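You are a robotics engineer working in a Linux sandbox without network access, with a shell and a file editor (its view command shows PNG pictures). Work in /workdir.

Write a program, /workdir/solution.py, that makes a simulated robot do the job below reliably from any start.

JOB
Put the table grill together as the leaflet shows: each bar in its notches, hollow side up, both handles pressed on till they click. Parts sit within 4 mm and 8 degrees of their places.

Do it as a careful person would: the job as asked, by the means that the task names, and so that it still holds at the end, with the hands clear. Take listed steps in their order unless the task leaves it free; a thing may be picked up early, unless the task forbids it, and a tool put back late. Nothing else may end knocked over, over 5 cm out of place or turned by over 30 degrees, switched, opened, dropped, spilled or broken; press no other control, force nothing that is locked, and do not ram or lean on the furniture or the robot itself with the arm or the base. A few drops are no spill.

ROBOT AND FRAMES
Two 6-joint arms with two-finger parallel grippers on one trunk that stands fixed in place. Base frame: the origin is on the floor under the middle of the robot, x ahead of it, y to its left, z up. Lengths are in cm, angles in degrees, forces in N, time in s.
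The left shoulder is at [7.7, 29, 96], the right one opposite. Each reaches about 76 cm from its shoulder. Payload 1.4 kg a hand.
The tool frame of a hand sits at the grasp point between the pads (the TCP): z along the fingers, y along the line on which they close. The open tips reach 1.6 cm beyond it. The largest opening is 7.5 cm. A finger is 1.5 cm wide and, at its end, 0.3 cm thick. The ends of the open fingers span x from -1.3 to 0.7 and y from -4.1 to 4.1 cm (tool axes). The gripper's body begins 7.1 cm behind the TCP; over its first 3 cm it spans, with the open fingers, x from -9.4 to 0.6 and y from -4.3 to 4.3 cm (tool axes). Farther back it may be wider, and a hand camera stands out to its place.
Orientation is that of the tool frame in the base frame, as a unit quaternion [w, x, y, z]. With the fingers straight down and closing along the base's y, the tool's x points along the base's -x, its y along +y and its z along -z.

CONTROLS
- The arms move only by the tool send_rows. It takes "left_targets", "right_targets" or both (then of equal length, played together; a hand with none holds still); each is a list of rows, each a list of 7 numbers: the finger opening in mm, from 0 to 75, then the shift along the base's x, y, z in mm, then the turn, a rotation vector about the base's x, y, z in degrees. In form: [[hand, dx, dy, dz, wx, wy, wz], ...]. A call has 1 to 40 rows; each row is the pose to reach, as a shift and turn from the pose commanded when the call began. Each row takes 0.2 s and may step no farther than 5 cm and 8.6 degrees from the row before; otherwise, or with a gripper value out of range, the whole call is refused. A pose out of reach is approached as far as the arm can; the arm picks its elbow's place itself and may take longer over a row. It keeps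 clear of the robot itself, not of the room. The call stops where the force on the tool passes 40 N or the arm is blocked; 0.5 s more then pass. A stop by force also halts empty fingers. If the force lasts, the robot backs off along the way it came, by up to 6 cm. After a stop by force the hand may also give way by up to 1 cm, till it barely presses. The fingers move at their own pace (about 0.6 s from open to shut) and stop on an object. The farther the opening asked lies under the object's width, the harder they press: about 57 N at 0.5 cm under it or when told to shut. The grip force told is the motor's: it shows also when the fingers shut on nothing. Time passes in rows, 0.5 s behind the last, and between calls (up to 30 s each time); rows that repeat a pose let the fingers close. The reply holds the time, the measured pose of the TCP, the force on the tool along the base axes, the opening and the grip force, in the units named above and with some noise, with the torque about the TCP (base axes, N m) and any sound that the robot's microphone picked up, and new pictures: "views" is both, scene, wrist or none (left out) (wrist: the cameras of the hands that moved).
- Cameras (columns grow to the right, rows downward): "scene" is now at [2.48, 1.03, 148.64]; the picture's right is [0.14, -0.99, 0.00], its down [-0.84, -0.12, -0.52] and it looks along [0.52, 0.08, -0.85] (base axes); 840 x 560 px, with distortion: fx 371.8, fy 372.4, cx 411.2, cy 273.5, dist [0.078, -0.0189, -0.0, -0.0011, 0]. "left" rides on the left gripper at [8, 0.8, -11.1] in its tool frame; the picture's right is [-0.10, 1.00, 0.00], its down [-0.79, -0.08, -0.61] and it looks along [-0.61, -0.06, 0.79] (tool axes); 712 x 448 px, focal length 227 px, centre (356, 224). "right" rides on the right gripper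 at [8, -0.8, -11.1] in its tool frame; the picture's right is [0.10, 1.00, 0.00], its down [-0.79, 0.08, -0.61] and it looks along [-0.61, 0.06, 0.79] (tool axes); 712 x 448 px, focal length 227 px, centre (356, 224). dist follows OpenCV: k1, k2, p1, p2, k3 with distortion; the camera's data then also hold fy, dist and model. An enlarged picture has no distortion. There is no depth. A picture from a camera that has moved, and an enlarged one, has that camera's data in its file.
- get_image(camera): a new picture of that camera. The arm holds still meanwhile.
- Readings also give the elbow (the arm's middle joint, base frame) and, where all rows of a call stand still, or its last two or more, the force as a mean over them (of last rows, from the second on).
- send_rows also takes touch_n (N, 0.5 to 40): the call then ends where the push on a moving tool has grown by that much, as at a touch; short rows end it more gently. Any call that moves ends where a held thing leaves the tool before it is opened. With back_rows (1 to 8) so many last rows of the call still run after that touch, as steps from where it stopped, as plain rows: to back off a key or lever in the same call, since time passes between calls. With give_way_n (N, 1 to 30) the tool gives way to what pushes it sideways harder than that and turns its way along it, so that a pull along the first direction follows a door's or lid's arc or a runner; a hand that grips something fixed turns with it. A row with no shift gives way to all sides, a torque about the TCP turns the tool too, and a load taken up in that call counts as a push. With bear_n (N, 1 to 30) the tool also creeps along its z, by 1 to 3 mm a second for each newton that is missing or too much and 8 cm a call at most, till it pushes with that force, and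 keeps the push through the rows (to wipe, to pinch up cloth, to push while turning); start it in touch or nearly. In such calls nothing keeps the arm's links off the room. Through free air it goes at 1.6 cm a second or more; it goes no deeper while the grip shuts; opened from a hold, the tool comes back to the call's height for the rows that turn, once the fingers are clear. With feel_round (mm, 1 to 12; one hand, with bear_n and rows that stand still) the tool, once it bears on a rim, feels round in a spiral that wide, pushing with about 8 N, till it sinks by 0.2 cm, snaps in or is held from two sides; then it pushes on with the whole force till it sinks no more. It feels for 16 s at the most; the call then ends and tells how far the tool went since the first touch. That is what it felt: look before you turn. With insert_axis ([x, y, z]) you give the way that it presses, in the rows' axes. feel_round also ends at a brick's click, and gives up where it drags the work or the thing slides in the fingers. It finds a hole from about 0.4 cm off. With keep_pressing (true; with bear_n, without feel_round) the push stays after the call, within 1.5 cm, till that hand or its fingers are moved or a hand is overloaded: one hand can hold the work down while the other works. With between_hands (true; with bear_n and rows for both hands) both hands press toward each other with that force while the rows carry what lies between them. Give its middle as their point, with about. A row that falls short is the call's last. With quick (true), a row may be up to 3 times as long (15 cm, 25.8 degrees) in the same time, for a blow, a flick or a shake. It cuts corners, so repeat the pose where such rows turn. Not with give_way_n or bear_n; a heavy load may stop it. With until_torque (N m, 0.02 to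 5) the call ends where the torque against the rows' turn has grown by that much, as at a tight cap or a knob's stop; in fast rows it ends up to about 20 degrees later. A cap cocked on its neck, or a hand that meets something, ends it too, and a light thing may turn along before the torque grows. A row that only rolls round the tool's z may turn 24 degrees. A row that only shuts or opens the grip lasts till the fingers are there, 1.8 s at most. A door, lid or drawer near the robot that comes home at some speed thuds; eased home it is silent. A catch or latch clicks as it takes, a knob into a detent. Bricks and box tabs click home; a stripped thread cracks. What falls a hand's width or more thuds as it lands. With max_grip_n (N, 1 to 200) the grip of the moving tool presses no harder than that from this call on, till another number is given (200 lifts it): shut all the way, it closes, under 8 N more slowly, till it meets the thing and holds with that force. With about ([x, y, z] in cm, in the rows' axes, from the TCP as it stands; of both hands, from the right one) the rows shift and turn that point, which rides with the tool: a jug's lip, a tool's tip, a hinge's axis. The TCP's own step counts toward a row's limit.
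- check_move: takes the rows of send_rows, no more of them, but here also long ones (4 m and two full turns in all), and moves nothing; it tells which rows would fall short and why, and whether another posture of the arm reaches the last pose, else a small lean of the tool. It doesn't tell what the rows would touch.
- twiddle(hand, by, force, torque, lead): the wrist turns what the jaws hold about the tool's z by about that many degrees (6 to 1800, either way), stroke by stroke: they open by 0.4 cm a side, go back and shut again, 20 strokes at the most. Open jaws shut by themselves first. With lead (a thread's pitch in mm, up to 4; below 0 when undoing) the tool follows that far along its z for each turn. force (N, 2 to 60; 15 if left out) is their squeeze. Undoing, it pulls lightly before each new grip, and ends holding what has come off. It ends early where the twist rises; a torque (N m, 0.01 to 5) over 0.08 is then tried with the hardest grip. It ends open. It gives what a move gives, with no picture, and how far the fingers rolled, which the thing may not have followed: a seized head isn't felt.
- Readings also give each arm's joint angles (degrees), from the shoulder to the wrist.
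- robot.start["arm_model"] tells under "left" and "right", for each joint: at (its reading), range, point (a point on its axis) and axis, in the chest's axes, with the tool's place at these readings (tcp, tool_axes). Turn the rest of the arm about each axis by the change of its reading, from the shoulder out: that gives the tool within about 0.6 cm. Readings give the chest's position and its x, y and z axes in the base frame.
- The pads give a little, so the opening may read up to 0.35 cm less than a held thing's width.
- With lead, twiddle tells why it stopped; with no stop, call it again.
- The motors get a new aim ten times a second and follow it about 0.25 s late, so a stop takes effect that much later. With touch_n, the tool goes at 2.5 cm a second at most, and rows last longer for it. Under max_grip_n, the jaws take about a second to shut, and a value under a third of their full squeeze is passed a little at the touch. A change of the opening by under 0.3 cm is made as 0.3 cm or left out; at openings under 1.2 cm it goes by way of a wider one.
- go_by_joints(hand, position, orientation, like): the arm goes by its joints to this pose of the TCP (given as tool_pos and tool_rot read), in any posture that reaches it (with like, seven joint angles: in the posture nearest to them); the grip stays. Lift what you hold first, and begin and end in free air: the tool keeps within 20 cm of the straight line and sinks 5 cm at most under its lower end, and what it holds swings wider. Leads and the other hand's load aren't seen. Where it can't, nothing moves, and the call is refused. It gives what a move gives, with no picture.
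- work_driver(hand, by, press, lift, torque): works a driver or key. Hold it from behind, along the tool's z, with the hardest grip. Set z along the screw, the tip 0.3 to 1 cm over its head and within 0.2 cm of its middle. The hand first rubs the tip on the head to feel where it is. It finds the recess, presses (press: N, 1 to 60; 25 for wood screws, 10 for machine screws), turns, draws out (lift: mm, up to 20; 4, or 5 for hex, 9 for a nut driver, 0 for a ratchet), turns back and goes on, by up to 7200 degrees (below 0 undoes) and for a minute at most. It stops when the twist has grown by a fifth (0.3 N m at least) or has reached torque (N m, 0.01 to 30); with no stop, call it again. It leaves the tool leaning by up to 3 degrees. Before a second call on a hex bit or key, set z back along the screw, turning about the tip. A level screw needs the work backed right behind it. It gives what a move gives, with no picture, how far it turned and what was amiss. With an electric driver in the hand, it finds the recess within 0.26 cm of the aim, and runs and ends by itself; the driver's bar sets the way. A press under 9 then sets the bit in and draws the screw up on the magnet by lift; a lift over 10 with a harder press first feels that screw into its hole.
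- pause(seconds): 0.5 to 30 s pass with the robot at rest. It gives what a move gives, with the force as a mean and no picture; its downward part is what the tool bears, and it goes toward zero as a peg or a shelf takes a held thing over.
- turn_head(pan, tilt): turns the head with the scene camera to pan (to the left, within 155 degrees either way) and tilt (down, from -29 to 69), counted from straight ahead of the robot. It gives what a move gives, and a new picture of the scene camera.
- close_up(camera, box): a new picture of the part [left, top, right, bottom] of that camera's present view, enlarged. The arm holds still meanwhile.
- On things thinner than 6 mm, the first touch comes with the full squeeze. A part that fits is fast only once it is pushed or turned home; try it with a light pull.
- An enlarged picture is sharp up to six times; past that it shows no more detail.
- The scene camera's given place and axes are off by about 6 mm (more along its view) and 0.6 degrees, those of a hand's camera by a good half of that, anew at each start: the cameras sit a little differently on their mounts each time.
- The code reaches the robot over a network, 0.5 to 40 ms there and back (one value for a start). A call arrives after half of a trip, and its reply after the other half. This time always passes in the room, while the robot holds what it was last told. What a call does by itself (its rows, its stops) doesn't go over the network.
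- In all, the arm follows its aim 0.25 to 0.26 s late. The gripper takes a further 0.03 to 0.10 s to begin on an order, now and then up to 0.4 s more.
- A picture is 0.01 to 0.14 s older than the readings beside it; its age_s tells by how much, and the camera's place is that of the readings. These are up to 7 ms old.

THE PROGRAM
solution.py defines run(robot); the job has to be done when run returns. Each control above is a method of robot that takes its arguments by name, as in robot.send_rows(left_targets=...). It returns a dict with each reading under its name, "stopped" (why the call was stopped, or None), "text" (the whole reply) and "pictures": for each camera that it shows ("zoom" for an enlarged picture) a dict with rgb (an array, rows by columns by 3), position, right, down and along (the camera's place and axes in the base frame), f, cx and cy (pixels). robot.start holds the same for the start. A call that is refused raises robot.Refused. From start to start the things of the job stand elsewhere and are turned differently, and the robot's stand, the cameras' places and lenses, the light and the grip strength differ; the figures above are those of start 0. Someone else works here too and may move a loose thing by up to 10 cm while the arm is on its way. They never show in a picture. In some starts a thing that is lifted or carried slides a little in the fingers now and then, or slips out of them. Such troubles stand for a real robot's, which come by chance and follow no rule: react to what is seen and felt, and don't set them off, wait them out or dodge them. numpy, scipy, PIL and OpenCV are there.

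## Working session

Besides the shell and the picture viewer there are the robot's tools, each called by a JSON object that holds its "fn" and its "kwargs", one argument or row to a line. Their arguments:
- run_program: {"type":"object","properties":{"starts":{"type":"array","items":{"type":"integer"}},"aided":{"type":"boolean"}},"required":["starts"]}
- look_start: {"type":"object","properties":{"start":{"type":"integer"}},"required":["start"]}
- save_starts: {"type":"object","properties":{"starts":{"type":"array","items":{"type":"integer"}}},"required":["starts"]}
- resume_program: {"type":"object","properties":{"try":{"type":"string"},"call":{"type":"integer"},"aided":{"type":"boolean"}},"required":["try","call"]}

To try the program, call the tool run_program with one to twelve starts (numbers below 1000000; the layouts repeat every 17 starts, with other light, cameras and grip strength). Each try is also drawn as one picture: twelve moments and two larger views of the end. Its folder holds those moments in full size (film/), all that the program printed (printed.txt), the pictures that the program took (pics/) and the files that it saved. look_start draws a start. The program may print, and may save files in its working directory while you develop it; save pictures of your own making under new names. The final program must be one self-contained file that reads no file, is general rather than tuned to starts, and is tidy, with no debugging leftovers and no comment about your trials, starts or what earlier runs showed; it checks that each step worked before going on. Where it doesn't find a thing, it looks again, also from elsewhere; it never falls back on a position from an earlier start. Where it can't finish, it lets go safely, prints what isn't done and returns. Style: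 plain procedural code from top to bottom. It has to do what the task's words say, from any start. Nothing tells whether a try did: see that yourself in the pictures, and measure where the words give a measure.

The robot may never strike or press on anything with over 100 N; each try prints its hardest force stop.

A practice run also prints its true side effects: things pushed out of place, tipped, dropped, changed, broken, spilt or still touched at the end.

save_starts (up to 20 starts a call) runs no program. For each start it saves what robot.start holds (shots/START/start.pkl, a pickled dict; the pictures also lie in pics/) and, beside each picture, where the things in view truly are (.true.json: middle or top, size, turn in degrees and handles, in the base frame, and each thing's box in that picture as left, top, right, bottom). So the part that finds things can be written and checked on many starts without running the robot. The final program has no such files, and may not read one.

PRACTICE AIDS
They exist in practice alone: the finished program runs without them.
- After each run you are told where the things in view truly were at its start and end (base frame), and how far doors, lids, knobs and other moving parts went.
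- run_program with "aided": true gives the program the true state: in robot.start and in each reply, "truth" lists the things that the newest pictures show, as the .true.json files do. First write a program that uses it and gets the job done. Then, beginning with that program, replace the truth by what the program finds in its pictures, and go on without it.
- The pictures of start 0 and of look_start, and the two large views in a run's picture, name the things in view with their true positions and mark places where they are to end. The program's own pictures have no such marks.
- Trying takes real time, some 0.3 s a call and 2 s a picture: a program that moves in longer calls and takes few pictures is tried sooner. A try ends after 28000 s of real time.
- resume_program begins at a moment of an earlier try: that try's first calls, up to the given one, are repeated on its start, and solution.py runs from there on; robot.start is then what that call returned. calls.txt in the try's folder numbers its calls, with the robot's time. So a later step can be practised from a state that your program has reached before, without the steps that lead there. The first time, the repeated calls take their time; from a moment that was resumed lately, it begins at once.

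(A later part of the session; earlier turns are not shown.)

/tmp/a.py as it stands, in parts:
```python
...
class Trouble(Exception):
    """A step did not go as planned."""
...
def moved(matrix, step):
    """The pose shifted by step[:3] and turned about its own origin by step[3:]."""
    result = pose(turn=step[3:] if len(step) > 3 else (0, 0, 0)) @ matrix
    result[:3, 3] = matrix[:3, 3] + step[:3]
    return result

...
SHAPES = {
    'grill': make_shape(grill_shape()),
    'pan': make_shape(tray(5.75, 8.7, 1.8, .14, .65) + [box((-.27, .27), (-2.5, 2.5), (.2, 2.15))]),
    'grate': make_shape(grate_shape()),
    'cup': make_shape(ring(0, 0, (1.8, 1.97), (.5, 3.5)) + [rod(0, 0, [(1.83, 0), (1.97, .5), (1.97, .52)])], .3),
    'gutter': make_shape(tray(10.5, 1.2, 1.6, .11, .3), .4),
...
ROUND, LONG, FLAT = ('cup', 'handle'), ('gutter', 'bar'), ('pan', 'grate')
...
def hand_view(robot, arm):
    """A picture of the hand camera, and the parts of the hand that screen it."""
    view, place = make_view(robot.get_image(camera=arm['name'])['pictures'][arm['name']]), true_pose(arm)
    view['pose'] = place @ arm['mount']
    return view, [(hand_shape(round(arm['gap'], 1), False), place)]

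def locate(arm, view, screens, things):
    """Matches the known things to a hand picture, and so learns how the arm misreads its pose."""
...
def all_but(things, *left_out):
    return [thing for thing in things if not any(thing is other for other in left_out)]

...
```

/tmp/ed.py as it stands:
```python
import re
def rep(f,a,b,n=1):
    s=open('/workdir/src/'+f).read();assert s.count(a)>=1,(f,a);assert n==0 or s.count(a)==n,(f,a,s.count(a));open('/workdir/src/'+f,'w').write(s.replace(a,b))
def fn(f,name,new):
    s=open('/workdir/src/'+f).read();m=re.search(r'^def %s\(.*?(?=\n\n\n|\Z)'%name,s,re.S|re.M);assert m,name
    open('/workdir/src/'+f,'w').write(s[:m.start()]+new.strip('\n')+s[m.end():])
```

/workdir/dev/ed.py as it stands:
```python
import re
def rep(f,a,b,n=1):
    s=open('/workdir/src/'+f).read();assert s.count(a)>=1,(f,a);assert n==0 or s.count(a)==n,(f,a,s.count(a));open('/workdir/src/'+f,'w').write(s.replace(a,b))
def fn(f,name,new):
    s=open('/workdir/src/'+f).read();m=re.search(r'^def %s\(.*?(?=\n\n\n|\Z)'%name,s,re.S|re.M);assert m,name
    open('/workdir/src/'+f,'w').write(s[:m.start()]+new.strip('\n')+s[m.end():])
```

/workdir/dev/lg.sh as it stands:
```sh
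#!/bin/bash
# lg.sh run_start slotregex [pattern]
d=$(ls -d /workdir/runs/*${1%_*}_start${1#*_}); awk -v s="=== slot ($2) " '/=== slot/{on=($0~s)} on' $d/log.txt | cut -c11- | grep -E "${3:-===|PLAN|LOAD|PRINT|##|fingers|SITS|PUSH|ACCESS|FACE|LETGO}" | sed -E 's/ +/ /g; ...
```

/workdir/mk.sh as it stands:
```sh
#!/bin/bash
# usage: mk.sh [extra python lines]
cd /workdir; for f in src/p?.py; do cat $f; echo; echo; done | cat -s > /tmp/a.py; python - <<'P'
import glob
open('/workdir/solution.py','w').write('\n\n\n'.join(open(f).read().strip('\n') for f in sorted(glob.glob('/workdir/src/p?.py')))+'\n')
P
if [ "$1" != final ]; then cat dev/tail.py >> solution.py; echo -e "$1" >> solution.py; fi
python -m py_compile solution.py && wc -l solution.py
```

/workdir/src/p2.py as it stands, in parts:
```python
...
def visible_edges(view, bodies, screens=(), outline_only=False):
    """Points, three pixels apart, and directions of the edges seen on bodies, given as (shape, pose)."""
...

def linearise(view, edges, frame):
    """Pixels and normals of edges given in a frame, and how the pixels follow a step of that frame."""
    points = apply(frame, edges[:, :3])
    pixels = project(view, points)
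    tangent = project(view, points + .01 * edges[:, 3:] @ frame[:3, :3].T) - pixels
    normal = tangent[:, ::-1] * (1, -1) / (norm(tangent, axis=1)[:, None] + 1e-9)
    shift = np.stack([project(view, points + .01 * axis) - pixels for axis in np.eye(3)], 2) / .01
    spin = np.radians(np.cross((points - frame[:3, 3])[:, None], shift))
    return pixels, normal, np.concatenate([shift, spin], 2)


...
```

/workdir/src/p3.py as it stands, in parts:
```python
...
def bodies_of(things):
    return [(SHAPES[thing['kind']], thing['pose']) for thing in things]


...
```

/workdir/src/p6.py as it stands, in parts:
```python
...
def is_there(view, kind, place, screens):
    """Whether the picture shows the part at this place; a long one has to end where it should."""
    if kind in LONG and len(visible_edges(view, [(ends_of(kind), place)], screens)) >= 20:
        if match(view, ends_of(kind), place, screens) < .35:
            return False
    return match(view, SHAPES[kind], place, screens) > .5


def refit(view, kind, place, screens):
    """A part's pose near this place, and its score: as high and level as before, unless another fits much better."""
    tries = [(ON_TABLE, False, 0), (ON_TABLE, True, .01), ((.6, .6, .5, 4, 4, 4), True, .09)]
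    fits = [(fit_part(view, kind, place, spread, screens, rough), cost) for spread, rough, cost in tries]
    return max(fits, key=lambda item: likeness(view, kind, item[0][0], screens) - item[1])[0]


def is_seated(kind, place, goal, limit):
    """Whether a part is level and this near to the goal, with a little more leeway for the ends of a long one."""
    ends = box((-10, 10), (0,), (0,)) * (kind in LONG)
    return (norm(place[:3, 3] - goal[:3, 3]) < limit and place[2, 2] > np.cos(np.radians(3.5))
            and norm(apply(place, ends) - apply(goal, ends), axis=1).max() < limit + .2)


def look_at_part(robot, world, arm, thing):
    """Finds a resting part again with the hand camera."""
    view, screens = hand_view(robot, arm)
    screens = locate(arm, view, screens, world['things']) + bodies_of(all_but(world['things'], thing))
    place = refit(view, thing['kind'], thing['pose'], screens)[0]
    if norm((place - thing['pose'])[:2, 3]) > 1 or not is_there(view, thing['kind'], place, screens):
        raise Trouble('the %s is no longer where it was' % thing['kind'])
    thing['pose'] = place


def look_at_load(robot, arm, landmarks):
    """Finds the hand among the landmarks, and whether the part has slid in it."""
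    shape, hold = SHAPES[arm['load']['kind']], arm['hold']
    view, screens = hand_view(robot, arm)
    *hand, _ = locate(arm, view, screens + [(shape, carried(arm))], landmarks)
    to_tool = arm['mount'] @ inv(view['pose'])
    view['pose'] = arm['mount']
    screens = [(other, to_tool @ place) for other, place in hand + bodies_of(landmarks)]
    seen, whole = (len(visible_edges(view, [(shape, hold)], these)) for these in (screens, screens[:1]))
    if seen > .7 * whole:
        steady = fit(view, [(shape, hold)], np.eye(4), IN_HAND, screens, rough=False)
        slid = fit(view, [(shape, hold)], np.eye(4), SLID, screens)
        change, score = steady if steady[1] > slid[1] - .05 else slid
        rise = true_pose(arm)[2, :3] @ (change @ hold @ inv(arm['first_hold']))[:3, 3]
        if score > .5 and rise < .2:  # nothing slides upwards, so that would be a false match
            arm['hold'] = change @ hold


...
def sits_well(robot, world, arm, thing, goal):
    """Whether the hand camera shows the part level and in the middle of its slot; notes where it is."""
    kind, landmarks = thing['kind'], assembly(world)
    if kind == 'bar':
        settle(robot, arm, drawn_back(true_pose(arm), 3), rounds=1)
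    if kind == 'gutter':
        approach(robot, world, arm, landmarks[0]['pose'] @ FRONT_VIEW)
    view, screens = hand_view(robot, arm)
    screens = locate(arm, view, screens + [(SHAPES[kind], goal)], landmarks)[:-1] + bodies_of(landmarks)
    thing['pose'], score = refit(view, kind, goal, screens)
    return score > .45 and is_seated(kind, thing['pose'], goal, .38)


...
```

View /workdir/pics/o1.png

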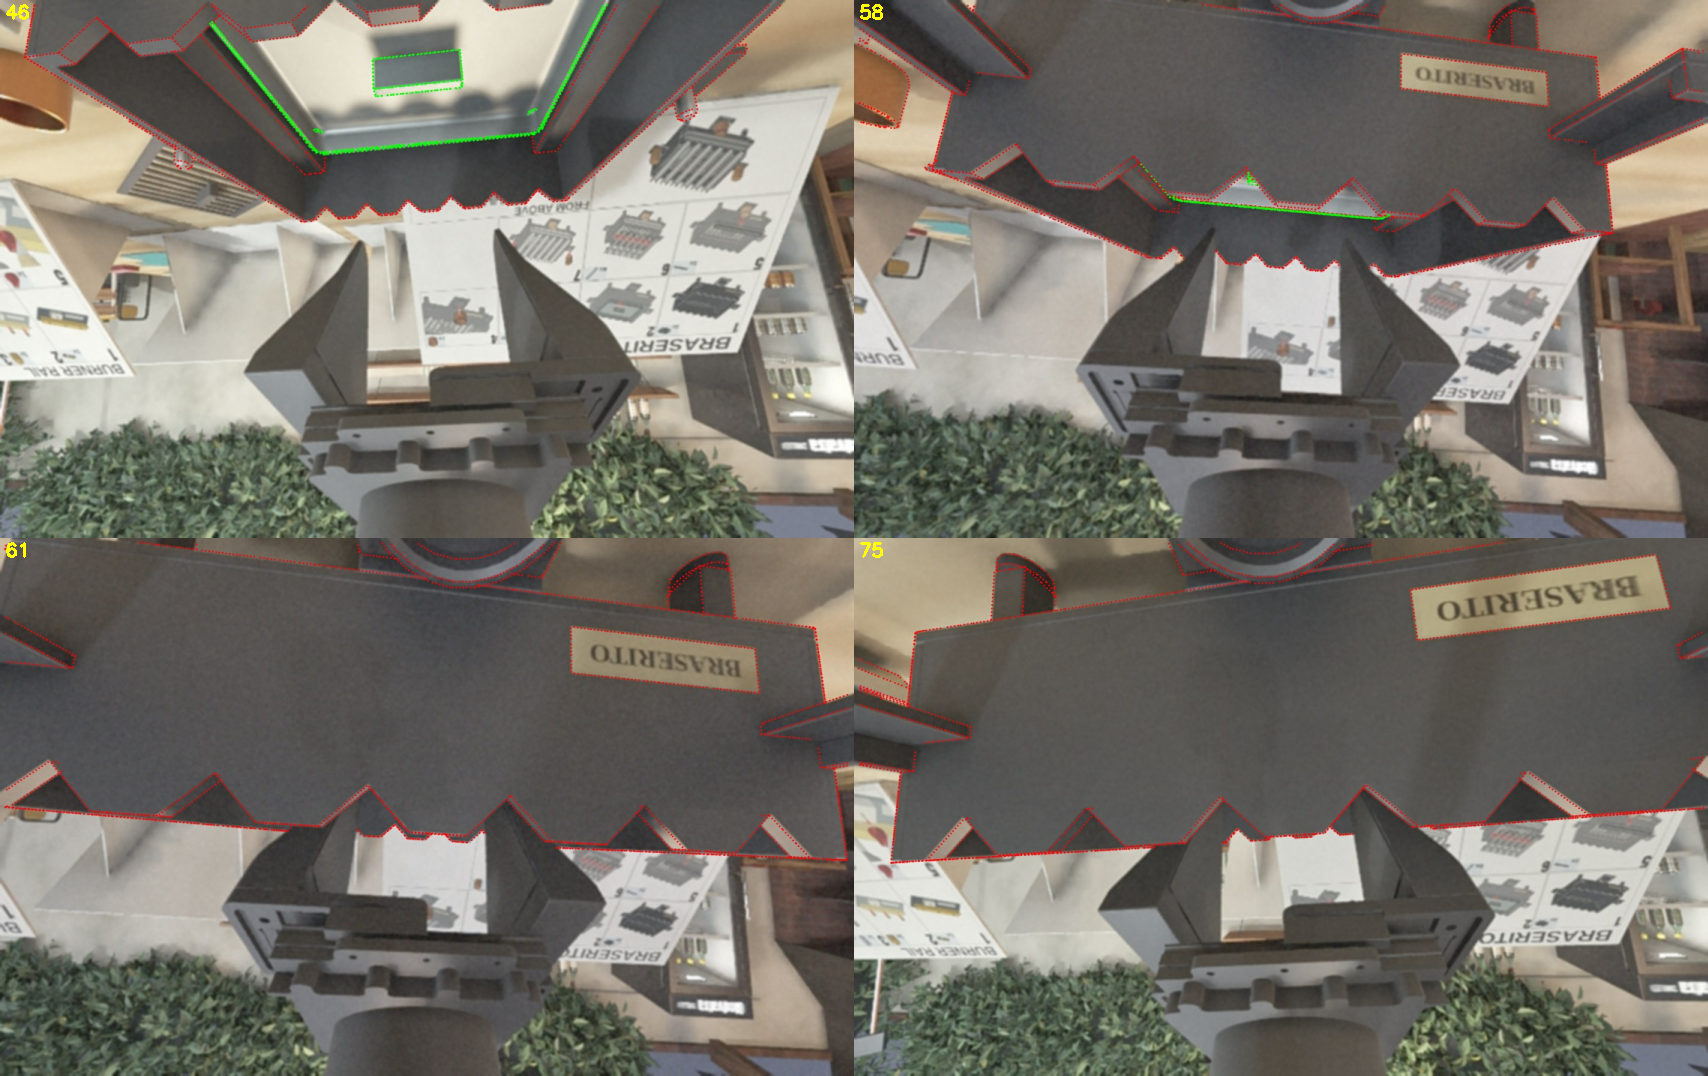

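```bash
cd /workdir && for k in pan grate cup gutter; do echo == $k; grep -h "SITS" runs/03[2-4]_start*/log.txt | grep " $k " | sed -E 's/.*SITS (True|False) [0-9]+ [a-z]+ est \[([^]]*)\] tilt ([0-9]+).*/\1 \2 \3/' | awk '{printf "%s(%s,%s,%s t%s) ", ($1=="False"?"!!":""),$2,$3,$4,$5} END{print ""}'; done; echo == bar; grep -h "SITS False" runs/03[2-4]_start*/log.txt | grep " bar " | cut -c10-100; grep -h "SITS True" runs/03[2-4]_start*/log.txt | grep -c " bar "
```

```text
== pan
(-0.06,-0.05,4.06 t0) (-0.18,0.02,4.11 t1) (-0.1,0.,4.06 t1) (-0.19,0.01,4.11 t1) (-0.11,0.07,4.1 t1) (-0.16,-0.05,4.06 t1) (-0.31,0.07,4.06 t1) (-0.09,0.,4.07 t1) (-0.06,-0.05,4.06 t0) (-0.1,-0.,4.08 t1) (-0.16,0.03,4.05 t1) (-0.07,0.,4.13 t1) (-0.11,-0.03,4.16 t2) (-0.03,-0.01,4.11 t1) (-0.23,-0.01,4.12 t1) (-0.13,-0.09,4.06 t0) (-0.16,-0.06,4.11 t1) (-0.04,-0.02,4.07 t1) (-0.09,0.03,4.07 t1) (0.02,-0.09,4.1 t1) (-0.13,0.06,4.06 t1) (-0.22,0.03,4.11 t1) (-0.15,-0.,4.09 t1) (-0.21,0.03,4.07 t0) (-0.08,-0.,4.09 t1) (-0.04,-0.1,4.09 t1) (-0.15,-0.11,4.07 t1) (-0.12,-0.04,4.07 t1) (0.05,-0.03,4.05 t1) (-0.02,-0.06,4.17 t1) (-0.09,0.06,4.12 t2) !!(-0.36,0.1,4.06 t1) 
== grate
(-0.03,-0.03,6.5 t0) (-0.16,0.07,6.52 t0) (-0.07,0.03,6.5 t0) !!(-0.3,-0.15,6.52 t0) (-0.12,0.1,6.52 t0) (-0.17,0.05,6.52 t1) (-0.22,-0.04,6.49 t0) (-0.18,0.05,6.51 t0) (-0.18,0.02,6.5 t1) (-0.02,0.01,6.5 t0) (-0.11,-0.03,6.52 t0) (0.05,0.03,6.47 t0) (-0.04,-0.01,6.54 t0) (-0.09,0.07,6.55 t0) (0.01,0.14,6.53 t0) (-0.14,0.05,6.5 t0) (-0.13,-0.11,6.5 t0) (-0.07,-0.05,6.52 t0) (-0.07,0.06,6.51 t0) (-0.08,0.06,6.5 t0) (-0.09,0.01,6.54 t0) (0.03,0.03,6.51 t0) (-0.2,0.07,6.53 t1) (-0.06,-0.01,6.52 t0) (-0.15,0.06,6.52 t0) (-0.25,-0.03,6.5 t0) (-0.16,-0.02,6.49 t0) (-0.11,0.05,6.52 t0) (-0.2,-0.,6.51 t0) (-0.08,-0.06,6.5 t0) (-0.1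,0.04,6.56 t0) (0.01,0.14,6.53 t0) 
== cup
(-10.32,0.06,3.01 t0) (-10.41,-0.07,3.04 t0) (-10.51,0.02,3.04 t0) (-10.53,0.07,3.06 t0) (-10.5,-0.08,3.05 t0) (-10.46,0.05,3.02 t0) (-10.39,0.05,3.03 t0) (-10.53,0.02,3.06 t0) (-10.44,-0.07,3.04 t0) (-10.46,0.08,3.04 t0) (-10.46,-0.02,3.03 t0) (-10.4,-0.1,3.06 t0) (-10.43,0.06,3.09 t0) (-10.45,-0.03,3.06 t0) (-10.49,-0.08,3.06 t0) (-10.31,-0.07,3.02 t0) (-10.35,-0.04,3.05 t0) (-10.44,0.07,3.02 t0) (-10.4,-0.03,3.01 t0) (-10.39,0.02,3.05 t0) (-10.36,0.06,3.02 t0) (-10.5,-0.08,3.03 t0) (-10.45,-0.,3.08 t0) (-10.46,0.04,3.05 t0) (-10.48,0.09,3.06 t0) (-10.45,-0.03,3.03 t0) (-10.39,0.08,3.04 t0) (-10.43,-0.02,3.05 t0) (-10.45,-0.08,3.03 t0) !!(-10.93,0.16,3.52 t13) (-10.38,0.1,3.06 t0) (-10.34,-0.06,3.08 t0) 
== gutter
(-9.24,0.04,7.18 t1) (-9.22,-0.01,7.21 t0) (-9.21,0.13,7.18 t1) (-9.24,-0.03,7.22 t1) (-9.47,-0.18,7.21 t0) (-9.22,0.07,7.17 t0) (-9.31,0.09,7.15 t1) (-9.22,0.07,7.19 t0) (-9.36,0.06,7.16 t1) (-9.1,0.,7.19 t1) (-9.29,0.07,7.13 t0) (-9.23,-0.07,7.23 t0) (-9.18,-0.07,7.26 t0) (-9.21,-0.02,7.21 t0) (-9.23,0.03,7.18 t0) (-9.11,-0.05,7.16 t0) (-9.39,0.02,7.21 t0) (-9.3,0.14,7.18 t0) (-9.25,0.06,7.18 t0) (-9.19,0.05,7.23 t1) (-9.11,-0.,7.15 t0) !!(-9.23,-0.11,7.63 t3) (-9.21,-0.02,7.21 t1) (-9.25,0.01,7.21 t0) (-9.24,0.06,7.2 t1) (-9.13,-0.11,7.2 t1) (-9.27,0.04,7.22 t1) (-9.19,0.06,7.18 t1) (-9.17,0.07,7.17 t1) (-9.15,-0.08,7.16 t0) (-9.24,0.04,7.25 t1) (-9.28,-0.04,7.23 t0) 
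== bar
   SITS False 382 bar est [-0.43 -5.39  9.1 ] tilt 0 0.55 0.54 0.58
186
```

```bash
cd /workdir && dev/lg.sh 034_72 '0|2' | head -70; echo; dev/lg.sh 034_64 3 | head -30; echo; grep -B12 "does not show" runs/034_start66/log.txt | grep -v glide | cut -c1-170
```

```text
=== slot 0 pan call 5
PLAN pan 1.4 left (65.7 51.9 76.0 y-12 t46 l0) (62.0 15.4 80.0 y4 t46 l0) 
 fingers 0 4.96 57.9
 LOAD 30 est [5.74 36.04 2.78] tilt 1 slid 0.0 1
 ## 31 stopped in row 6 (left hand): the held thing left the tool; the commanded pose is now the measured one
 LETGO pan [66.17 51.92 85.19]
PRINT the pan slipped out of the fingers
=== slot 0 pan call 38
PLAN pan 1.4 left (65.4 51.9 76.0 y-13 t46 l0) (62.0 15.4 80.0 y4 t46 l0) 
PRINT the left hand camera does not show what it should
=== slot 0 pan call 49
PLAN pan 0.6 left (64.5 46.0 76.0 y-13 t40 l0) (62.1 15.5 80.0 y4 t40 l0) 
 fingers 0 4.93 58.1
 LOAD 66 est [4.1 30.06 2.44] tilt 1 slid 0.1 1
 ## 67 stopped in row 6 (left hand): the held thing left the tool; the commanded pose is now the measured one
 LETGO pan [65.42 46.01 88.11]
PRINT the pan slipped out of the fingers
=== slot 0 pan call 74
PLAN pan 0.5 left (64.2 46.0 76.0 y-12 t40 l0) (62.1 15.4 80.0 y4 t40 l0) 
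 fingers 0 4.96 58.1
 LOAD 85 est [3.46 29.94 2.1 ] tilt 1 slid 0.0 1
 LOAD 88 est [-0.1 -0.12 11.8 ] tilt 1 slid 0.0 0
 LOAD 91 est [0.23 -0.11 7.3 ] tilt 1 slid 0.0 0
 PUSH 1.5 [62.57 15.42 78.01] [-0.01 -0.01 -0.01] 
 LETGO pan [62.56 15.41 78. ]
 fingers 7 6.96 0.1
 SITS True 101 pan est [-0.02 -0.06 4.17] tilt 1 0.73 0.73 0.75
=== slot 2 cup call 165
PLAN cup 0.7 left (44.3 3.7 76.7 y-22 t35 l1) (51.9 14.8 79.7 y4 t34 l0) 
 fingers 0 3.71 57.8
 LOAD 178 est [-18.33 -10.77 2.5 ] tilt 1 slid 0.0 0
 LOAD 180 est [-12.11 0.05 5.28] tilt 0 slid 0.0 0
 LOAD 183 est [-9.97 -0.11 4.46] tilt 1 slid 0.0 0
 PUSH 1.5 [52.02 14.9 77.08] [0. 0. 0.] 
 LETGO cup [52.02 14.9 77.08]
 fingers 5.6 5.57 0.1
 SITS False 188 cup est [-10.93 0.16 3.52] tilt 13 0.46 0.45 0.80
PRINT the cup does not sit as it should
=== slot 2 cup call 195
PLAN cup 1.3 left (51.8 14.7 80.2 y2 t28 l4) (51.8 14.8 79.7 y4 t40 l0) 
 fingers 0 3.72 57.5
 LOAD 205 est [-10.84 0.18 6.06] tilt 12 slid 0.0 1
 LOAD 207 est [-11.95 0.05 5.09] tilt 1 slid 0.1 1
 LOAD 214 est [-10.06 -0.12 4.44] tilt 2 slid 0.1 1
 PUSH 1.5 [51.94 14.89 77.15] [-0.02 0.01 -0.01] 
 LETGO cup [51.92 14.9 77.14]
 fingers 5.6 5.61 0.0
 SITS True 219 cup est [-10.38 0.1 3.06] tilt 0 0.75 0.74 0.79

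=== slot 3 gutter call 194
PLAN gutter 1.2 right (35.7 -6.2 75.9 y84 t35 l-1) (50.9 -2.3 83.2 y90 t35 l0) 
 fingers 0 0.21 52.8
 LOAD 207 est [-24.63 -3.9 2.07] tilt 1 slid 0.1 1
 LOAD 210 est [-11.44 -0.04 8.77] tilt 2 slid 0.3 2
 LOAD 213 est [-9.29 -0.03 8.53] tilt 1 slid 0.0 0
 PUSH 1.5 [52.1 0.28 81.66] [-0.05 -0.02 -0.06] 
 LETGO gutter [52.05 0.25 81.6 ]
 fingers 1.5 1.5 0.1
 SITS False 225 gutter est [-9.23 -0.11 7.63] tilt 3 0.76 0.76 0.80
PRINT the gutter does not sit as it should
=== slot 3 gutter call 233
PLAN gutter 5.4 right (51.0 -2.7 83.8 y88 t32 l2) (50.9 -2.5 83.2 y90 t35 l0) 
 fingers 0 0.21 53.0
 LOAD 244 est [-9.53 -0.06 9.32] tilt 2 slid 0.6 2
 LOAD 246 est [-11. -0.13 8.87] tilt 1 slid 0.1 1
 LOAD 250 est [-9.31 0.01 9.01] tilt 1 slid 0.2 1
 PUSH 1.5 [52.12 0.1 81.41] [-0.03 -0.02 -0.02] 
 LETGO gutter [52.09 0.07 81.4 ]
 fingers 1.5 1.5 0.0
 SITS True 260 gutter est [-9.21 -0.02 7.21] tilt 1 0.77 0.78 0.79

 168  101   v050 fit pan 1 0.80 413 [-0.22  0.03  0.21 -0.25 -1.54 -0.1 ]
 168  101   SITS True 50 pan est [-0.21  0.03  4.07] tilt 0 0.79 0.79 0.80
 177  111    travel (21.4 60.0 101.5 y65 t15 l1) [ 0.07  0.21  0.01  0.18 -0.11 -0.  ] q [-65.  10.  85.  70.  90.   0.] L13.8:2.0
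 186  113   v057 fit grill 2 0.80 1793 [ 0.02 -0.01  0.42 -0.53 -0.56 -0.05]
 187  113   v057 fit grill 2 0.80 1793 [-0.36 -0.26  0.42 -0.49 -0.56  0.2 ]
 187  113   v057 fit grill 2 0.32 1730 [-1.26 -0.4  -0.03  0.12  0.28 -5.32]
 194  113 table gri(60,3,0) bar(45,41,42) cup(42,-8,2) gra(70,-31,92) bar(40,-16,-1) bar(42,24,0) han(41,14,-168 r88) bar(46,31,0) bar(42,-32,166) gut(33,5,87) bar(45,-24
 194  113 === slot 1 grate call 57
 201  113   INSPECT 58 grate [ 70.05 -30.66  74.05] roll -0 -> -0 None -0:1222 -0:1221 -0:1216
 202  113 PLAN grate 3.3 right (69.0 -30.7 76.2 y2 t42 l0) (57.6 -1.2 86.7 y40 t42 l0) stopover
 212  128    travel (67.0 -30.8 81.2 y2 t42 l0) [-0.04 -0.22  0.29 -0.21 -0.37 -0.38] q [ 0. 58. 64. 18. 88. -5.] L13.8:2.0
 214  128   v061 fit grill 13 0.32 2266 [ 1.25  0.73  0.17 -0.54 -0.15  1.19]
 214  128 PRINT the right hand camera does not show what it should
```

```bash
cd /workdir && ls dev/x_*; cat dev/x_lay*.py 2>/dev/null | head -30; sed -n 80,140p dev/tail.py
```

```text
dev/x_back.py
dev/x_block.py
dev/x_chk.py
dev/x_delta.py
dev/x_delta2.py
dev/x_drop.py
dev/x_lag.py
dev/x_park.py
dev/x_play.py
dev/x_press.py
dev/x_tip.py
def plan_access(w,t):
    y=_pa(w,t);LOG('ACCESS',*(('%.1f'%y['cost'],[_desc(x) for x in y['path'][::max(1,len(y['path'])-1)]],[(b['kind'],b['pose'][:2,3]) for b in y['blockers']]) if y else ()));return y
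def _roll(P): return np.degrees(np.arctan2(P[2,1],P[2,2]))
def _true(t):
    T=[u for u in _S['truth'] or [] if u['name'].split()[-1]==t['kind']];u=min(T,key=lambda u:norm(u['centre']-t['pose'][:3,3]),default=None)
    return u and (u['centre'],u['tilt'])
_fh=inspect
def inspect(robot,w,t):
    a=t['pose'];_S['quiet']=1;_S['lk']=[];r=_fh(robot,w,t);_S['quiet']=0;v=_S['view']
    _pk.dump((v['_p'],w['head']['pose'],dict(t,pose=a),all_but(w['things'],t),_S['truth']),open('z%03d.pkl'%v['_n'],'wb'))
    v['_items'].append((project(v,visible_edges(v,bodies_of([t]))[:,:3]),(255,255,0)));_flush()
    LOG('  INSPECT',v['_n'],t['kind'],t['pose'][:3,3],'roll %.0f -> %.0f'%(_roll(a),_roll(t['pose'])),_true(t),*['%.0f:%.0f'%x for x in sorted(_S['lk'],key=lambda x:-x[1])[:6]]);return r
_lk=evidence
def evidence(view,kind,place,screens):
    r=_lk(view,kind,place,screens);_S.setdefault('lk',[]).append((_roll(place),r));return r
_lg=let_go
def let_go(arm):
    c=carried(arm);t=_lg(arm);LOG('  LETGO',t['kind'],c[:3,3]);return t
_wo=way_out
def way_out(w,a):
    r=_wo(w,a)
    if r: LOG('  WAYOUT',step_between(true_pose(a),r[-1])[:3])
    return r
_lw=lower
def lower(robot,arm,goal,nudge,lm):
    r=_lw(robot,arm,goal,nudge,lm);LOG('  LOWER',r,arm['load']['kind'],nudge[:2],step_between(goal,carried(arm)));return r
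_print=print
def print(*a,**k):
    _print(*a,**k)
    if 'file' not in k: LOG('PRINT',*a)
class _R:
    def __init__(s,r): s.r=r;s.start=r.start;s.Refused=r.Refused
    def __getattr__(s,n):
        f=getattr(s.r,n)
        def g(*a,**k):
            r=f(*a,**k);_S['n']+=1;_S['t']=r.get('t',_S['t']);_S['last']=r
            if 'truth' in r and n in('get_image','turn_head'): _S['truth']=r['truth']
            x=[l for l in r['text'].split('\n') if any(w in l for w in('sound','click','thud','heard','out of reach'))]
            if x or r.get('stopped'): LOG('  ##',_S['n'],r.get('stopped'),*x)
            if _S.get('verbose') and n=='send_rows':
                h='left' if 'left_targets' in k else 'right';LOG('    ',_S['n'],r[h+'_tool_pos'],r[h+'_ft_force'],r[h+'_joint angles'],r[h+'_opening'])
            return r
        return g
_adv=advance
def advance(robot,world,slot):
    LOG('=== slot',slot,SLOTS[slot][0],'call',_S['n']);_pk.dump(world|{'head':{k:v for k,v in world['head'].items() if k in('pose','f','centre','size')}},open('w%03d.pkl'%_S['n'],'wb'));return _adv(robot,world,slot)
_run=run
def run(robot):
    try: _run(_R(robot))
    finally: _pk.dump(_D,open('D.pkl','wb'))
    LOG('END')
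```

```bash
cd /workdir && python - <<'P'
exec(open('/workdir/dev/ed.py').read())
rep('p2.py','''def linearise(view, edges, frame):''','''def share_seen(view, shape, place, screens):
    """How much of a shape is in view, of all that the first screen alone would leave."""
    seen, whole = (len(visible_edges(view, [(shape, place)], these)) for these in (screens, screens[:1]))
    return seen / max(whole, 1)


def linearise(view, edges, frame):''')
rep('p6.py','''    seen, whole = (len(visible_edges(view, [(shape, hold)], these)) for these in (screens, screens[:1]))
    if seen > .7 * whole:
''','''    if share_seen(view, shape, hold, screens) > .7:
''')
fn('p6.py','look_at_part','''def look_at_part(robot, world, arm, thing):
    """Finds a resting part again with the hand camera, unless the grill hides it from there."""
    view, screens = hand_view(robot, arm)
    screens = locate(arm, view, screens, world['things']) + bodies_of(all_but(world['things'], thing))
    if share_seen(view, SHAPES[thing['kind']], thing['pose'], screens) < .3:
        return
    place = refit(view, thing['kind'], thing['pose'], screens)[0]
    if norm((place - thing['pose'])[:2, 3]) > 1 or not is_there(view, thing['kind'], place, screens):
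        raise Trouble('the %s is no longer where it was' % thing['kind'])
    thing['pose'] = place
''')
rep('p6.py','''    thing['pose'], score = refit(view, kind, goal, screens)
    return score > .45 and is_seated(kind, thing['pose'], goal, .38)
''','''    place, score = refit(view, kind, goal, screens)
    sight, drop = (place - view['pose'])[:3, 3], (goal - place)[2, 3]
    if kind in FLAT and abs(drop) < .35:  # bright steel on black looks a little nearer than it is
        place = moved(place, sight * drop / sight[2])
    thing['pose'] = place
    return score > .45 and is_seated(kind, place, goal, .38)
''')
P
cat > dev/x_reseat.py <<'P'
_sw2=sits_well;_cnt={}
def sits_well(robot,world,arm,thing,goal):
    r=_sw2(robot,world,arm,thing,goal);k=thing['kind'];_cnt[k]=_cnt.get(k,0)+1
    return r and _cnt[k]>1
SLOTS=SLOTS[:2]
P
./mk.sh "$(cat dev/x_reseat.py)"
```

```text
1671 solution.py
```

{"fn": "run_program", "kwargs": {
  "starts": [74,63,70,71]
}}

```text
start 74: the program ran to its end; ended at 397 s after 206 calls; force stops 0; side effects: none; picture: runs/035_start74/film.png
truly, at the start (base frame, cm): table grill middle [58.3, 0.2, 79.2], turned -93.0 degrees; ash pan middle [63.7, 27.8, 75.1], turned -91.0 degrees; coal grate middle [78.3, -31.7, 75.1], turned 117.0 degrees; grease cup middle [60.5, -27.8, 75.8], turned 170.0 degrees; grease gutter middle [36.0, 1.9, 74.8], turned -89.0 degrees; grill bar middle [46.5, 19.5, 75.0], turned -90.0 degrees; grill bar middle [46.3, 24.5, 75.0], turned -89.0 degrees; grill bar middle [53.4, 40.8, 75.0], turned 80.0 degrees; grill bar middle [47.7, -19.9, 75.0], turned -96.0 degrees; grill bar middle [46.5, -24.5, 75.0], turned -90.0 degrees; grill bar middle [42.5, -36.6, 75.0], turned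 -124.0 degrees; wooden handle middle [42.5, -13.3, 75.5], turned 52.0 degrees; wooden handle middle [41.7, 13.5, 75.5], turned 169.0 degrees; long mixer tube middle [45.0, -47.0, 77.7], turned -90.0 degrees; short mixer tube middle [43.0, -55.0, 76.5], turned -90.0 degrees; brass jet middle [43.0, -63.0, 75.1], turned -90.0 degrees
truly, at the end (base frame, cm): table grill middle [58.3, 0.2, 79.2], turned -93.0 degrees; ash pan middle [60.8, 0.1, 79.0], turned -93.0 degrees; coal grate middle [60.6, 0.0, 81.5], turned 87.0 degrees; grease cup middle [38.8, -44.1, 75.8], turned -178.0 degrees; grease gutter middle [36.0, 1.9, 74.8], turned -89.0 degrees; grill bar middle [46.5, 19.5, 75.0], turned -90.0 degrees; grill bar middle [46.3, 24.5, 75.0], turned -89.0 degrees; grill bar middle [53.4, 40.8, 75.0], turned 80.0 degrees; grill bar middle [47.7, -19.9, 75.0], turned -96.0 degrees; grill bar middle [46.5, -24.5, 75.0], turned -90.0 degrees; grill bar middle [42.5, -36.6, 75.0], turned -124.0 degrees; wooden handle middle [42.5, -13.3, 75.5], turned 52.0 degrees; wooden handle middle [41.7, 13.5, 75.5], turned 169.0 degrees; short mixer tube middle [43.0, -55.0, 76.5], turned -90.0 degrees; brass jet middle [43.0, -63.0, 75.1], turned -90.0 degrees; brass jet middle [43.0, -69.0, 75.1], turned -90.0 degrees
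the pan does not sit as it should
the grate does not sit as it should

start 63: the program ran to its end; ended at 311 s after 169 calls; force stops 0; side effects: none; picture: runs/035_start63/film.png
truly, at the start (base frame, cm): table grill middle [56.4, 4.8, 79.2], turned -94.0 degrees; ash pan middle [61.6, 33.7, 75.1], turned -94.0 degrees; coal grate middle [68.7, -30.1, 75.1], turned -80.0 degrees; grease cup middle [41.1, -10.3, 75.8], turned -82.0 degrees; grease gutter middle [31.6, 10.1, 74.8], turned 80.0 degrees; grill bar middle [41.5, 24.5, 75.0], turned -90.0 degrees; grill bar middle [42.5, 30.0, 75.0], turned -95.0 degrees; grill bar middle [40.4, 35.9, 75.0], turned -93.0 degrees; grill bar middle [48.5, -35.7, 75.0], turned 91.0 degrees; grill bar middle [43.4, -16.3, 75.0], turned -98.0 degrees; grill bar middle [43.2, -27.3, 75.0], turned -66.0 degrees; wooden handle middle [46.1, 45.2, 75.5], turned 53.0 degrees; wooden handle middle [41.0, 1.6, 75.5], turned -69.0 degrees; long mixer tube middle [40.0, -42.0, 77.7], turned -90.0 degrees; short mixer tube middle [38.0, -50.0, 76.5], turned -90.0 degrees; long mixer tube middle [47.0, -47.0, 77.7], turned -90.0 degrees
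truly, at the end (base frame, cm): table grill middle [56.4, 4.8, 79.2], turned -94.0 degrees; ash pan middle [58.9, 4.6, 79.0], turned -94.0 degrees; coal grate middle [58.8, 4.7, 81.5], turned -93.0 degrees; grease cup middle [41.1, -10.3, 75.8], turned -82.0 degrees; grease gutter middle [31.6, 10.1, 74.8], turned 80.0 degrees; grill bar middle [41.5, 24.5, 75.0], turned -90.0 degrees; grill bar middle [42.5, 30.0, 75.0], turned -95.0 degrees; grill bar middle [40.4, 35.9, 75.0], turned -93.0 degrees; grill bar middle [48.5, -35.7, 75.0], turned 91.0 degrees; grill bar middle [43.4, -16.3, 75.0], turned -98.0 degrees; grill bar middle [43.2, -27.3, 75.0], turned -66.0 degrees; wooden handle middle [46.1, 45.2, 75.5], turned 53.0 degrees; wooden handle middle [41.0, 1.6, 75.5], turned -69.0 degrees; short mixer tube middle [38.0, -50.0, 76.5], turned -90.0 degrees; brass jet middle [38.0, -58.0, 75.1], turned -90.0 degrees; brass jet middle [38.0, -64.0, 75.1], turned -90.0 degrees
the pan does not sit as it should
the grate does not sit as it should

start 70: the program ran to its end; ended at 443 s after 230 calls; force stops 0; side effects: none; picture: runs/035_start70/film.png
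truly, at the start (base frame, cm): table grill middle [63.4, 4.5, 79.2], turned -91.0 degrees; ash pan middle [66.0, 37.4, 75.1], turned -75.0 degrees; coal grate middle [77.0, -26.0, 75.1], turned 119.0 degrees; grease cup middle [45.5, -6.2, 75.8], turned -111.0 degrees; grease gutter middle [39.1, -0.1, 74.8], turned -87.0 degrees; grill bar middle [44.9, 24.9, 75.0], turned -96.0 degrees; grill bar middle [46.5, 29.5, 75.0], turned -90.0 degrees; grill bar middle [49.5, 42.1, 75.0], turned -25.0 degrees; grill bar middle [46.3, -14.6, 75.0], turned -90.0 degrees; grill bar middle [53.8, -23.0, 75.0], turned -77.0 degrees; grill bar middle [48.8, -35.3, 75.0], turned -90.0 degrees; wooden handle middle [38.6, 35.1, 75.5], turned -180.0 degrees; wooden handle middle [45.6, 2.9, 75.5], turned -57.0 degrees; long mixer tube middle [45.0, -42.0, 77.7], turned -90.0 degrees
truly, at the end (base frame, cm): table grill middle [63.4, 4.5, 79.2], turned -91.0 degrees; ash pan middle [65.7, 4.5, 79.0], turned -90.0 degrees; coal grate middle [65.9, 4.5, 81.5], turned 89.0 degrees; grease cup middle [45.5, -6.2, 75.8], turned -111.0 degrees; grease gutter middle [39.1, -0.1, 74.8], turned -87.0 degrees; grill bar middle [44.9, 24.9, 75.0], turned -96.0 degrees; grill bar middle [46.5, 29.5, 75.0], turned -90.0 degrees; grill bar middle [49.5, 42.1, 75.0], turned -25.0 degrees; grill bar middle [46.3, -14.6, 75.0], turned -90.0 degrees; grill bar middle [60.6, -45.0, 75.0], turned -120.0 degrees; grill bar middle [48.8, -35.3, 75.0], turned -90.0 degrees; wooden handle middle [38.6, 35.1, 75.5], turned -180.0 degrees; wooden handle middle [45.6, 2.9, 75.5], turned -57.0 degrees; brass jet middle [43.0, -58.0, 75.1], turned -90.0 degrees; brass jet middle [43.0, -64.0, 75.1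], turned -90.0 degrees; short mixer tube middle [43.0, -50.0, 76.5], turned -90.0 degrees
the pan does not sit as it should
the grate does not sit as it should

start 71: the program ran to its end; ended at 345 s after 182 calls; force stops 0; side effects: none; picture: runs/035_start71/film.png
truly, at the start (base frame, cm): table grill middle [60.0, -5.0, 79.2], turned -90.0 degrees; ash pan middle [66.7, 25.1, 75.1], turned -91.0 degrees; coal grate middle [69.5, -39.3, 75.1], turned -124.0 degrees; grease cup middle [43.7, -15.5, 75.8], turned -47.0 degrees; grease gutter middle [37.7, -8.2, 74.8], turned -92.0 degrees; grill bar middle [48.4, 14.7, 75.0], turned -91.0 degrees; grill bar middle [46.0, 21.6, 75.0], turned -79.0 degrees; grill bar middle [48.2, 33.4, 75.0], turned -122.0 degrees; grill bar middle [44.3, -24.2, 75.0], turned -87.0 degrees; grill bar middle [44.2, -29.5, 75.0], turned -86.0 degrees; grill bar middle [45.8, -37.5, 75.0], turned -102.0 degrees; wooden handle middle [44.3, 8.2, 75.5], turned -150.0 degrees; wooden handle middle [43.6, -2.6, 75.5], turned 82.0 degrees; long mixer tube middle [45.0, -52.0, 77.7], turned -90.0 degrees; short mixer tube middle [43.0, -60.0, 76.5], turned -90.0 degrees; long mixer tube middle [52.0, -57.0, 77.7], turned -90.0 degrees
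truly, at the end (base frame, cm): table grill middle [60.0, -5.0, 79.2], turned -90.0 degrees; ash pan middle [62.5, -5.0, 79.0], turned -90.0 degrees; coal grate middle [62.5, -5.1, 81.5], turned -90.0 degrees; grease cup middle [43.7, -15.5, 75.8], turned -47.0 degrees; grease gutter middle [37.7, -8.2, 74.8], turned -92.0 degrees; grill bar middle [48.4, 14.7, 75.0], turned -91.0 degrees; grill bar middle [46.0, 21.6, 75.0], turned -79.0 degrees; grill bar middle [48.2, 33.4, 75.0], turned -122.0 degrees; grill bar middle [44.3, -24.2, 75.0], turned -87.0 degrees; grill bar middle [44.2, -29.5, 75.0], turned -86.0 degrees; grill bar middle [45.8, -37.5, 75.0], turned -102.0 degrees; wooden handle middle [44.3, 8.2, 75.5], turned -150.0 degrees; wooden handle middle [43.6, -2.6, 75.5], turned 82.0 degrees; short mixer tube middle [43.0, -60.0, 76.5], turned -90.0 degrees; long mixer tube middle [45.0, -52.0, 77.7], turned -90.0 degrees; brass jet middle [43.0, -68.0, 75.1], turned -90.0 degrees
the pan does not sit as it should
the grate does not sit as it should
```

```bash
cd /workdir && for s in 74 63 70 71; do grep -hE "SITS|LOWER|PRINT|##" runs/035_start$s/log.txt | cut -c11-120; echo; done; dev/lg.sh 035_74 '0|1' | sed -n 10,70p
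```

```text
  LOWER True pan [0. 0.] [ 0.06 -0.    0.33 -0.06  0.42  0.17]
  SITS True 47 pan est [ 0.06 -0.01  3.9 ] tilt 0 0.80 0.80 0.81
PRINT the pan does not sit as it should
  LOWER True pan [0. 0.] [0.08 0.11 0.16 0.2  0.34 0.03]
  SITS True 87 pan est [0.1  0.09 3.9 ] tilt 1 0.79 0.80 0.80
  LOWER True grate [0. 0.] [-0.03 -0.11  0.19  0.11  0.24  0.21]
  SITS True 165 grate est [ 0.08 -0.11  6.33] tilt 0 0.73 0.74 0.73
PRINT the grate does not sit as it should
  LOWER True grate [0. 0.] [-0.2  -0.15  0.06  0.    0.75 -0.16]
  SITS True 198 grate est [-0.   -0.07  6.33] tilt 0 0.73 0.73 0.74

  LOWER True pan [0. 0.] [-0.04 -0.03  0.11  0.2   0.97  0.16]
  SITS True 48 pan est [-0.03 -0.07  3.9 ] tilt 1 0.82 0.82 0.82
PRINT the pan does not sit as it should
  LOWER True pan [0. 0.] [ 0.05 -0.05  0.01  0.21  0.36 -0.3 ]
  SITS True 86 pan est [ 0.08 -0.06  3.9 ] tilt 1 0.82 0.82 0.83
  LOWER True grate [0. 0.] [-0.08  0.02  0.05 -0.22 -0.06 -0.18]
  SITS True 130 grate est [0.18 0.05 6.33] tilt 0 0.72 0.72 0.72
PRINT the grate does not sit as it should
  LOWER True grate [0. 0.] [-0.09  0.09  0.03 -0.03  0.64  0.18]
  SITS True 162 grate est [0.06 0.06 6.33] tilt 0 0.78 0.78 0.78

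  LOWER True pan [0. 0.] [ 0.11 -0.07  0.16  0.4   1.29  0.02]
  SITS True 48 pan est [ 0.18 -0.04  3.9 ] tilt 1 0.81 0.81 0.83
PRINT the pan does not sit as it should
  LOWER True pan [0. 0.] [-0.06  0.04 -0.04  0.52  0.03  0.24]
  SITS True 88 pan est [-0.09  0.    3.9 ] tilt 1 0.80 0.80 0.81
  LOWER True grate [0. 0.] [-0.22  0.06  0.01 -0.06  0.24 -0.18]
  SITS True 192 grate est [-0.13  0.09  6.33] tilt 0 0.75 0.75 0.75
PRINT the grate does not sit as it should
  LOWER True grate [0. 0.] [ 0.01 -0.03  0.19 -0.22  0.7  -0.16]
  SITS True 223 grate est [0.23 0.02 6.33] tilt 0 0.76 0.76 0.76

  LOWER True pan [0. 0.] [-0.04 -0.03  0.14 -0.11  1.18 -0.2 ]
  SITS True 69 pan est [-0.01 -0.03  3.9 ] tilt 1 0.82 0.82 0.83
PRINT the pan does not sit as it should
  LOWER True pan [0. 0.] [ 0.02 -0.01  0.11 -0.39  0.77 -0.22]
  SITS True 106 pan est [0.03 0.04 3.9 ] tilt 1 0.82 0.82 0.82
  LOWER True grate [0. 0.] [-0.15 -0.09  0.24 -0.09  0.63 -0.16]
  SITS True 141 grate est [0.05 0.01 6.33] tilt 0 0.77 0.77 0.78
PRINT the grate does not sit as it should
  LOWER True grate [0. 0.] [-0.1  -0.07  0.08  0.08  0.58  0.16]
  SITS True 175 grate est [ 0.07 -0.04  6.33] tilt 0 0.78 0.78 0.78

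 SITS True 47 pan est [0.06 -0.01 3.9 ] tilt 0 0.80 0.80 0.81
PRINT the pan does not sit as it should
=== slot 0 pan call 55
PLAN pan 1.5 right (58.9 -0.8 80.0 y-3 t44 l0) (58.8 -0.8 80.0 y-3 t44 l0) 
 fingers 0 4.96 58.7
 LOAD 66 est [-0.11 -0.17 5.65] tilt 1 slid 0.0 0
 LOAD 68 est [-0.71 -0.21 12.01] tilt 2 slid 0.1 1
 LOAD 72 est [0.32 0.23 7.26] tilt 1 slid 0.0 0
 PUSH 1.5 [59.3 -0.75 78.09] [-0.01 0.03 -0.03] 
 LETGO pan [59.28 -0.72 78.06]
 fingers 7 6.96 0.1
 SITS True 87 pan est [0.1 0.09 3.9 ] tilt 1 0.79 0.80 0.80
=== slot 1 grate call 95
PLAN grate inf
ACCESS 3.6 ['(70.0 -32.1 75.4 y-2 t47 l0)', '(60.6 -31.8 75.6 y-2 t26 l0)'] [('cup', array([58.73, -28.51]))]
PLAN cup 0.2 right (58.4 -28.5 76.7 y0 t34 l0) (36.7 -45.1 76.7 y10 t34 l0) stopover
 fingers 0 3.84 58.7
 LOAD 106 est [0.97 -27.94 2.4 ] tilt 0 slid 0.0 1
 PUSH 1 [36.77 -44.74 74.05] [-0.01 0.01 -0. ] 
 LETGO cup [36.76 -44.73 74.04]
 fingers 5.6 5.64 0.0
=== slot 1 grate call 120
PLAN grate inf
ACCESS 3.5 ['(70.0 -32.1 75.5 y-2 t46 l0)', '(60.6 -31.8 75.6 y-2 t26 l0)'] []
=== slot 1 grate call 137
PLAN grate 1.2 right (67.6 -32.3 76.3 y27 t48 l0) (58.8 -0.6 82.5 y-3 t48 l0) 
 fingers 0 4.76 59.2
 LOAD 149 est [10.1 -31.12 1.42] tilt 1 slid 0.1 0
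 LOAD 152 est [-0.45 0.47 13.38] tilt 1 slid 0.0 0
 LOAD 155 est [0.29 0.02 11.96] tilt 2 slid 0.0 0
 PUSH 1.5 [59.28 -0.55 80.68] [-0.15 -0.14 -0.16] 
 LETGO grate [59.13 -0.69 80.52]
 fingers 7 6.96 0.1
 SITS True 165 grate est [0.08 -0.11 6.33] tilt 0 0.73 0.74 0.73
PRINT the grate does not sit as it should
=== slot 1 grate call 173
PLAN grate 1.4 right (58.8 -0.9 82.6 y-3 t48 l0) (58.8 -0.8 82.5 y-3 t48 l0) 
 fingers 0 4.76 58.8
 LOAD 185 est [-0.18 -0.16 8.83] tilt 1 slid 0.0 0
 LOAD 187 est [0.32 0.21 13.81] tilt 1 slid 0.3 1
 LOAD 189 est [0.27 0.18 11.43] tilt 1 slid 0.0 0
 PUSH 1.5 [59.17 -0.96 80.62] [-0.14 -0.07 -0.23] 
 LETGO grate [59.03 -1.02 80.39]
 fingers 7 6.96 0.0
 SITS True 198 grate est [-0. -0.07 6.33] tilt 0 0.73 0.73 0.74
```

```bash
cd /workdir && ./mk.sh
```

```text
1667 solution.py
```

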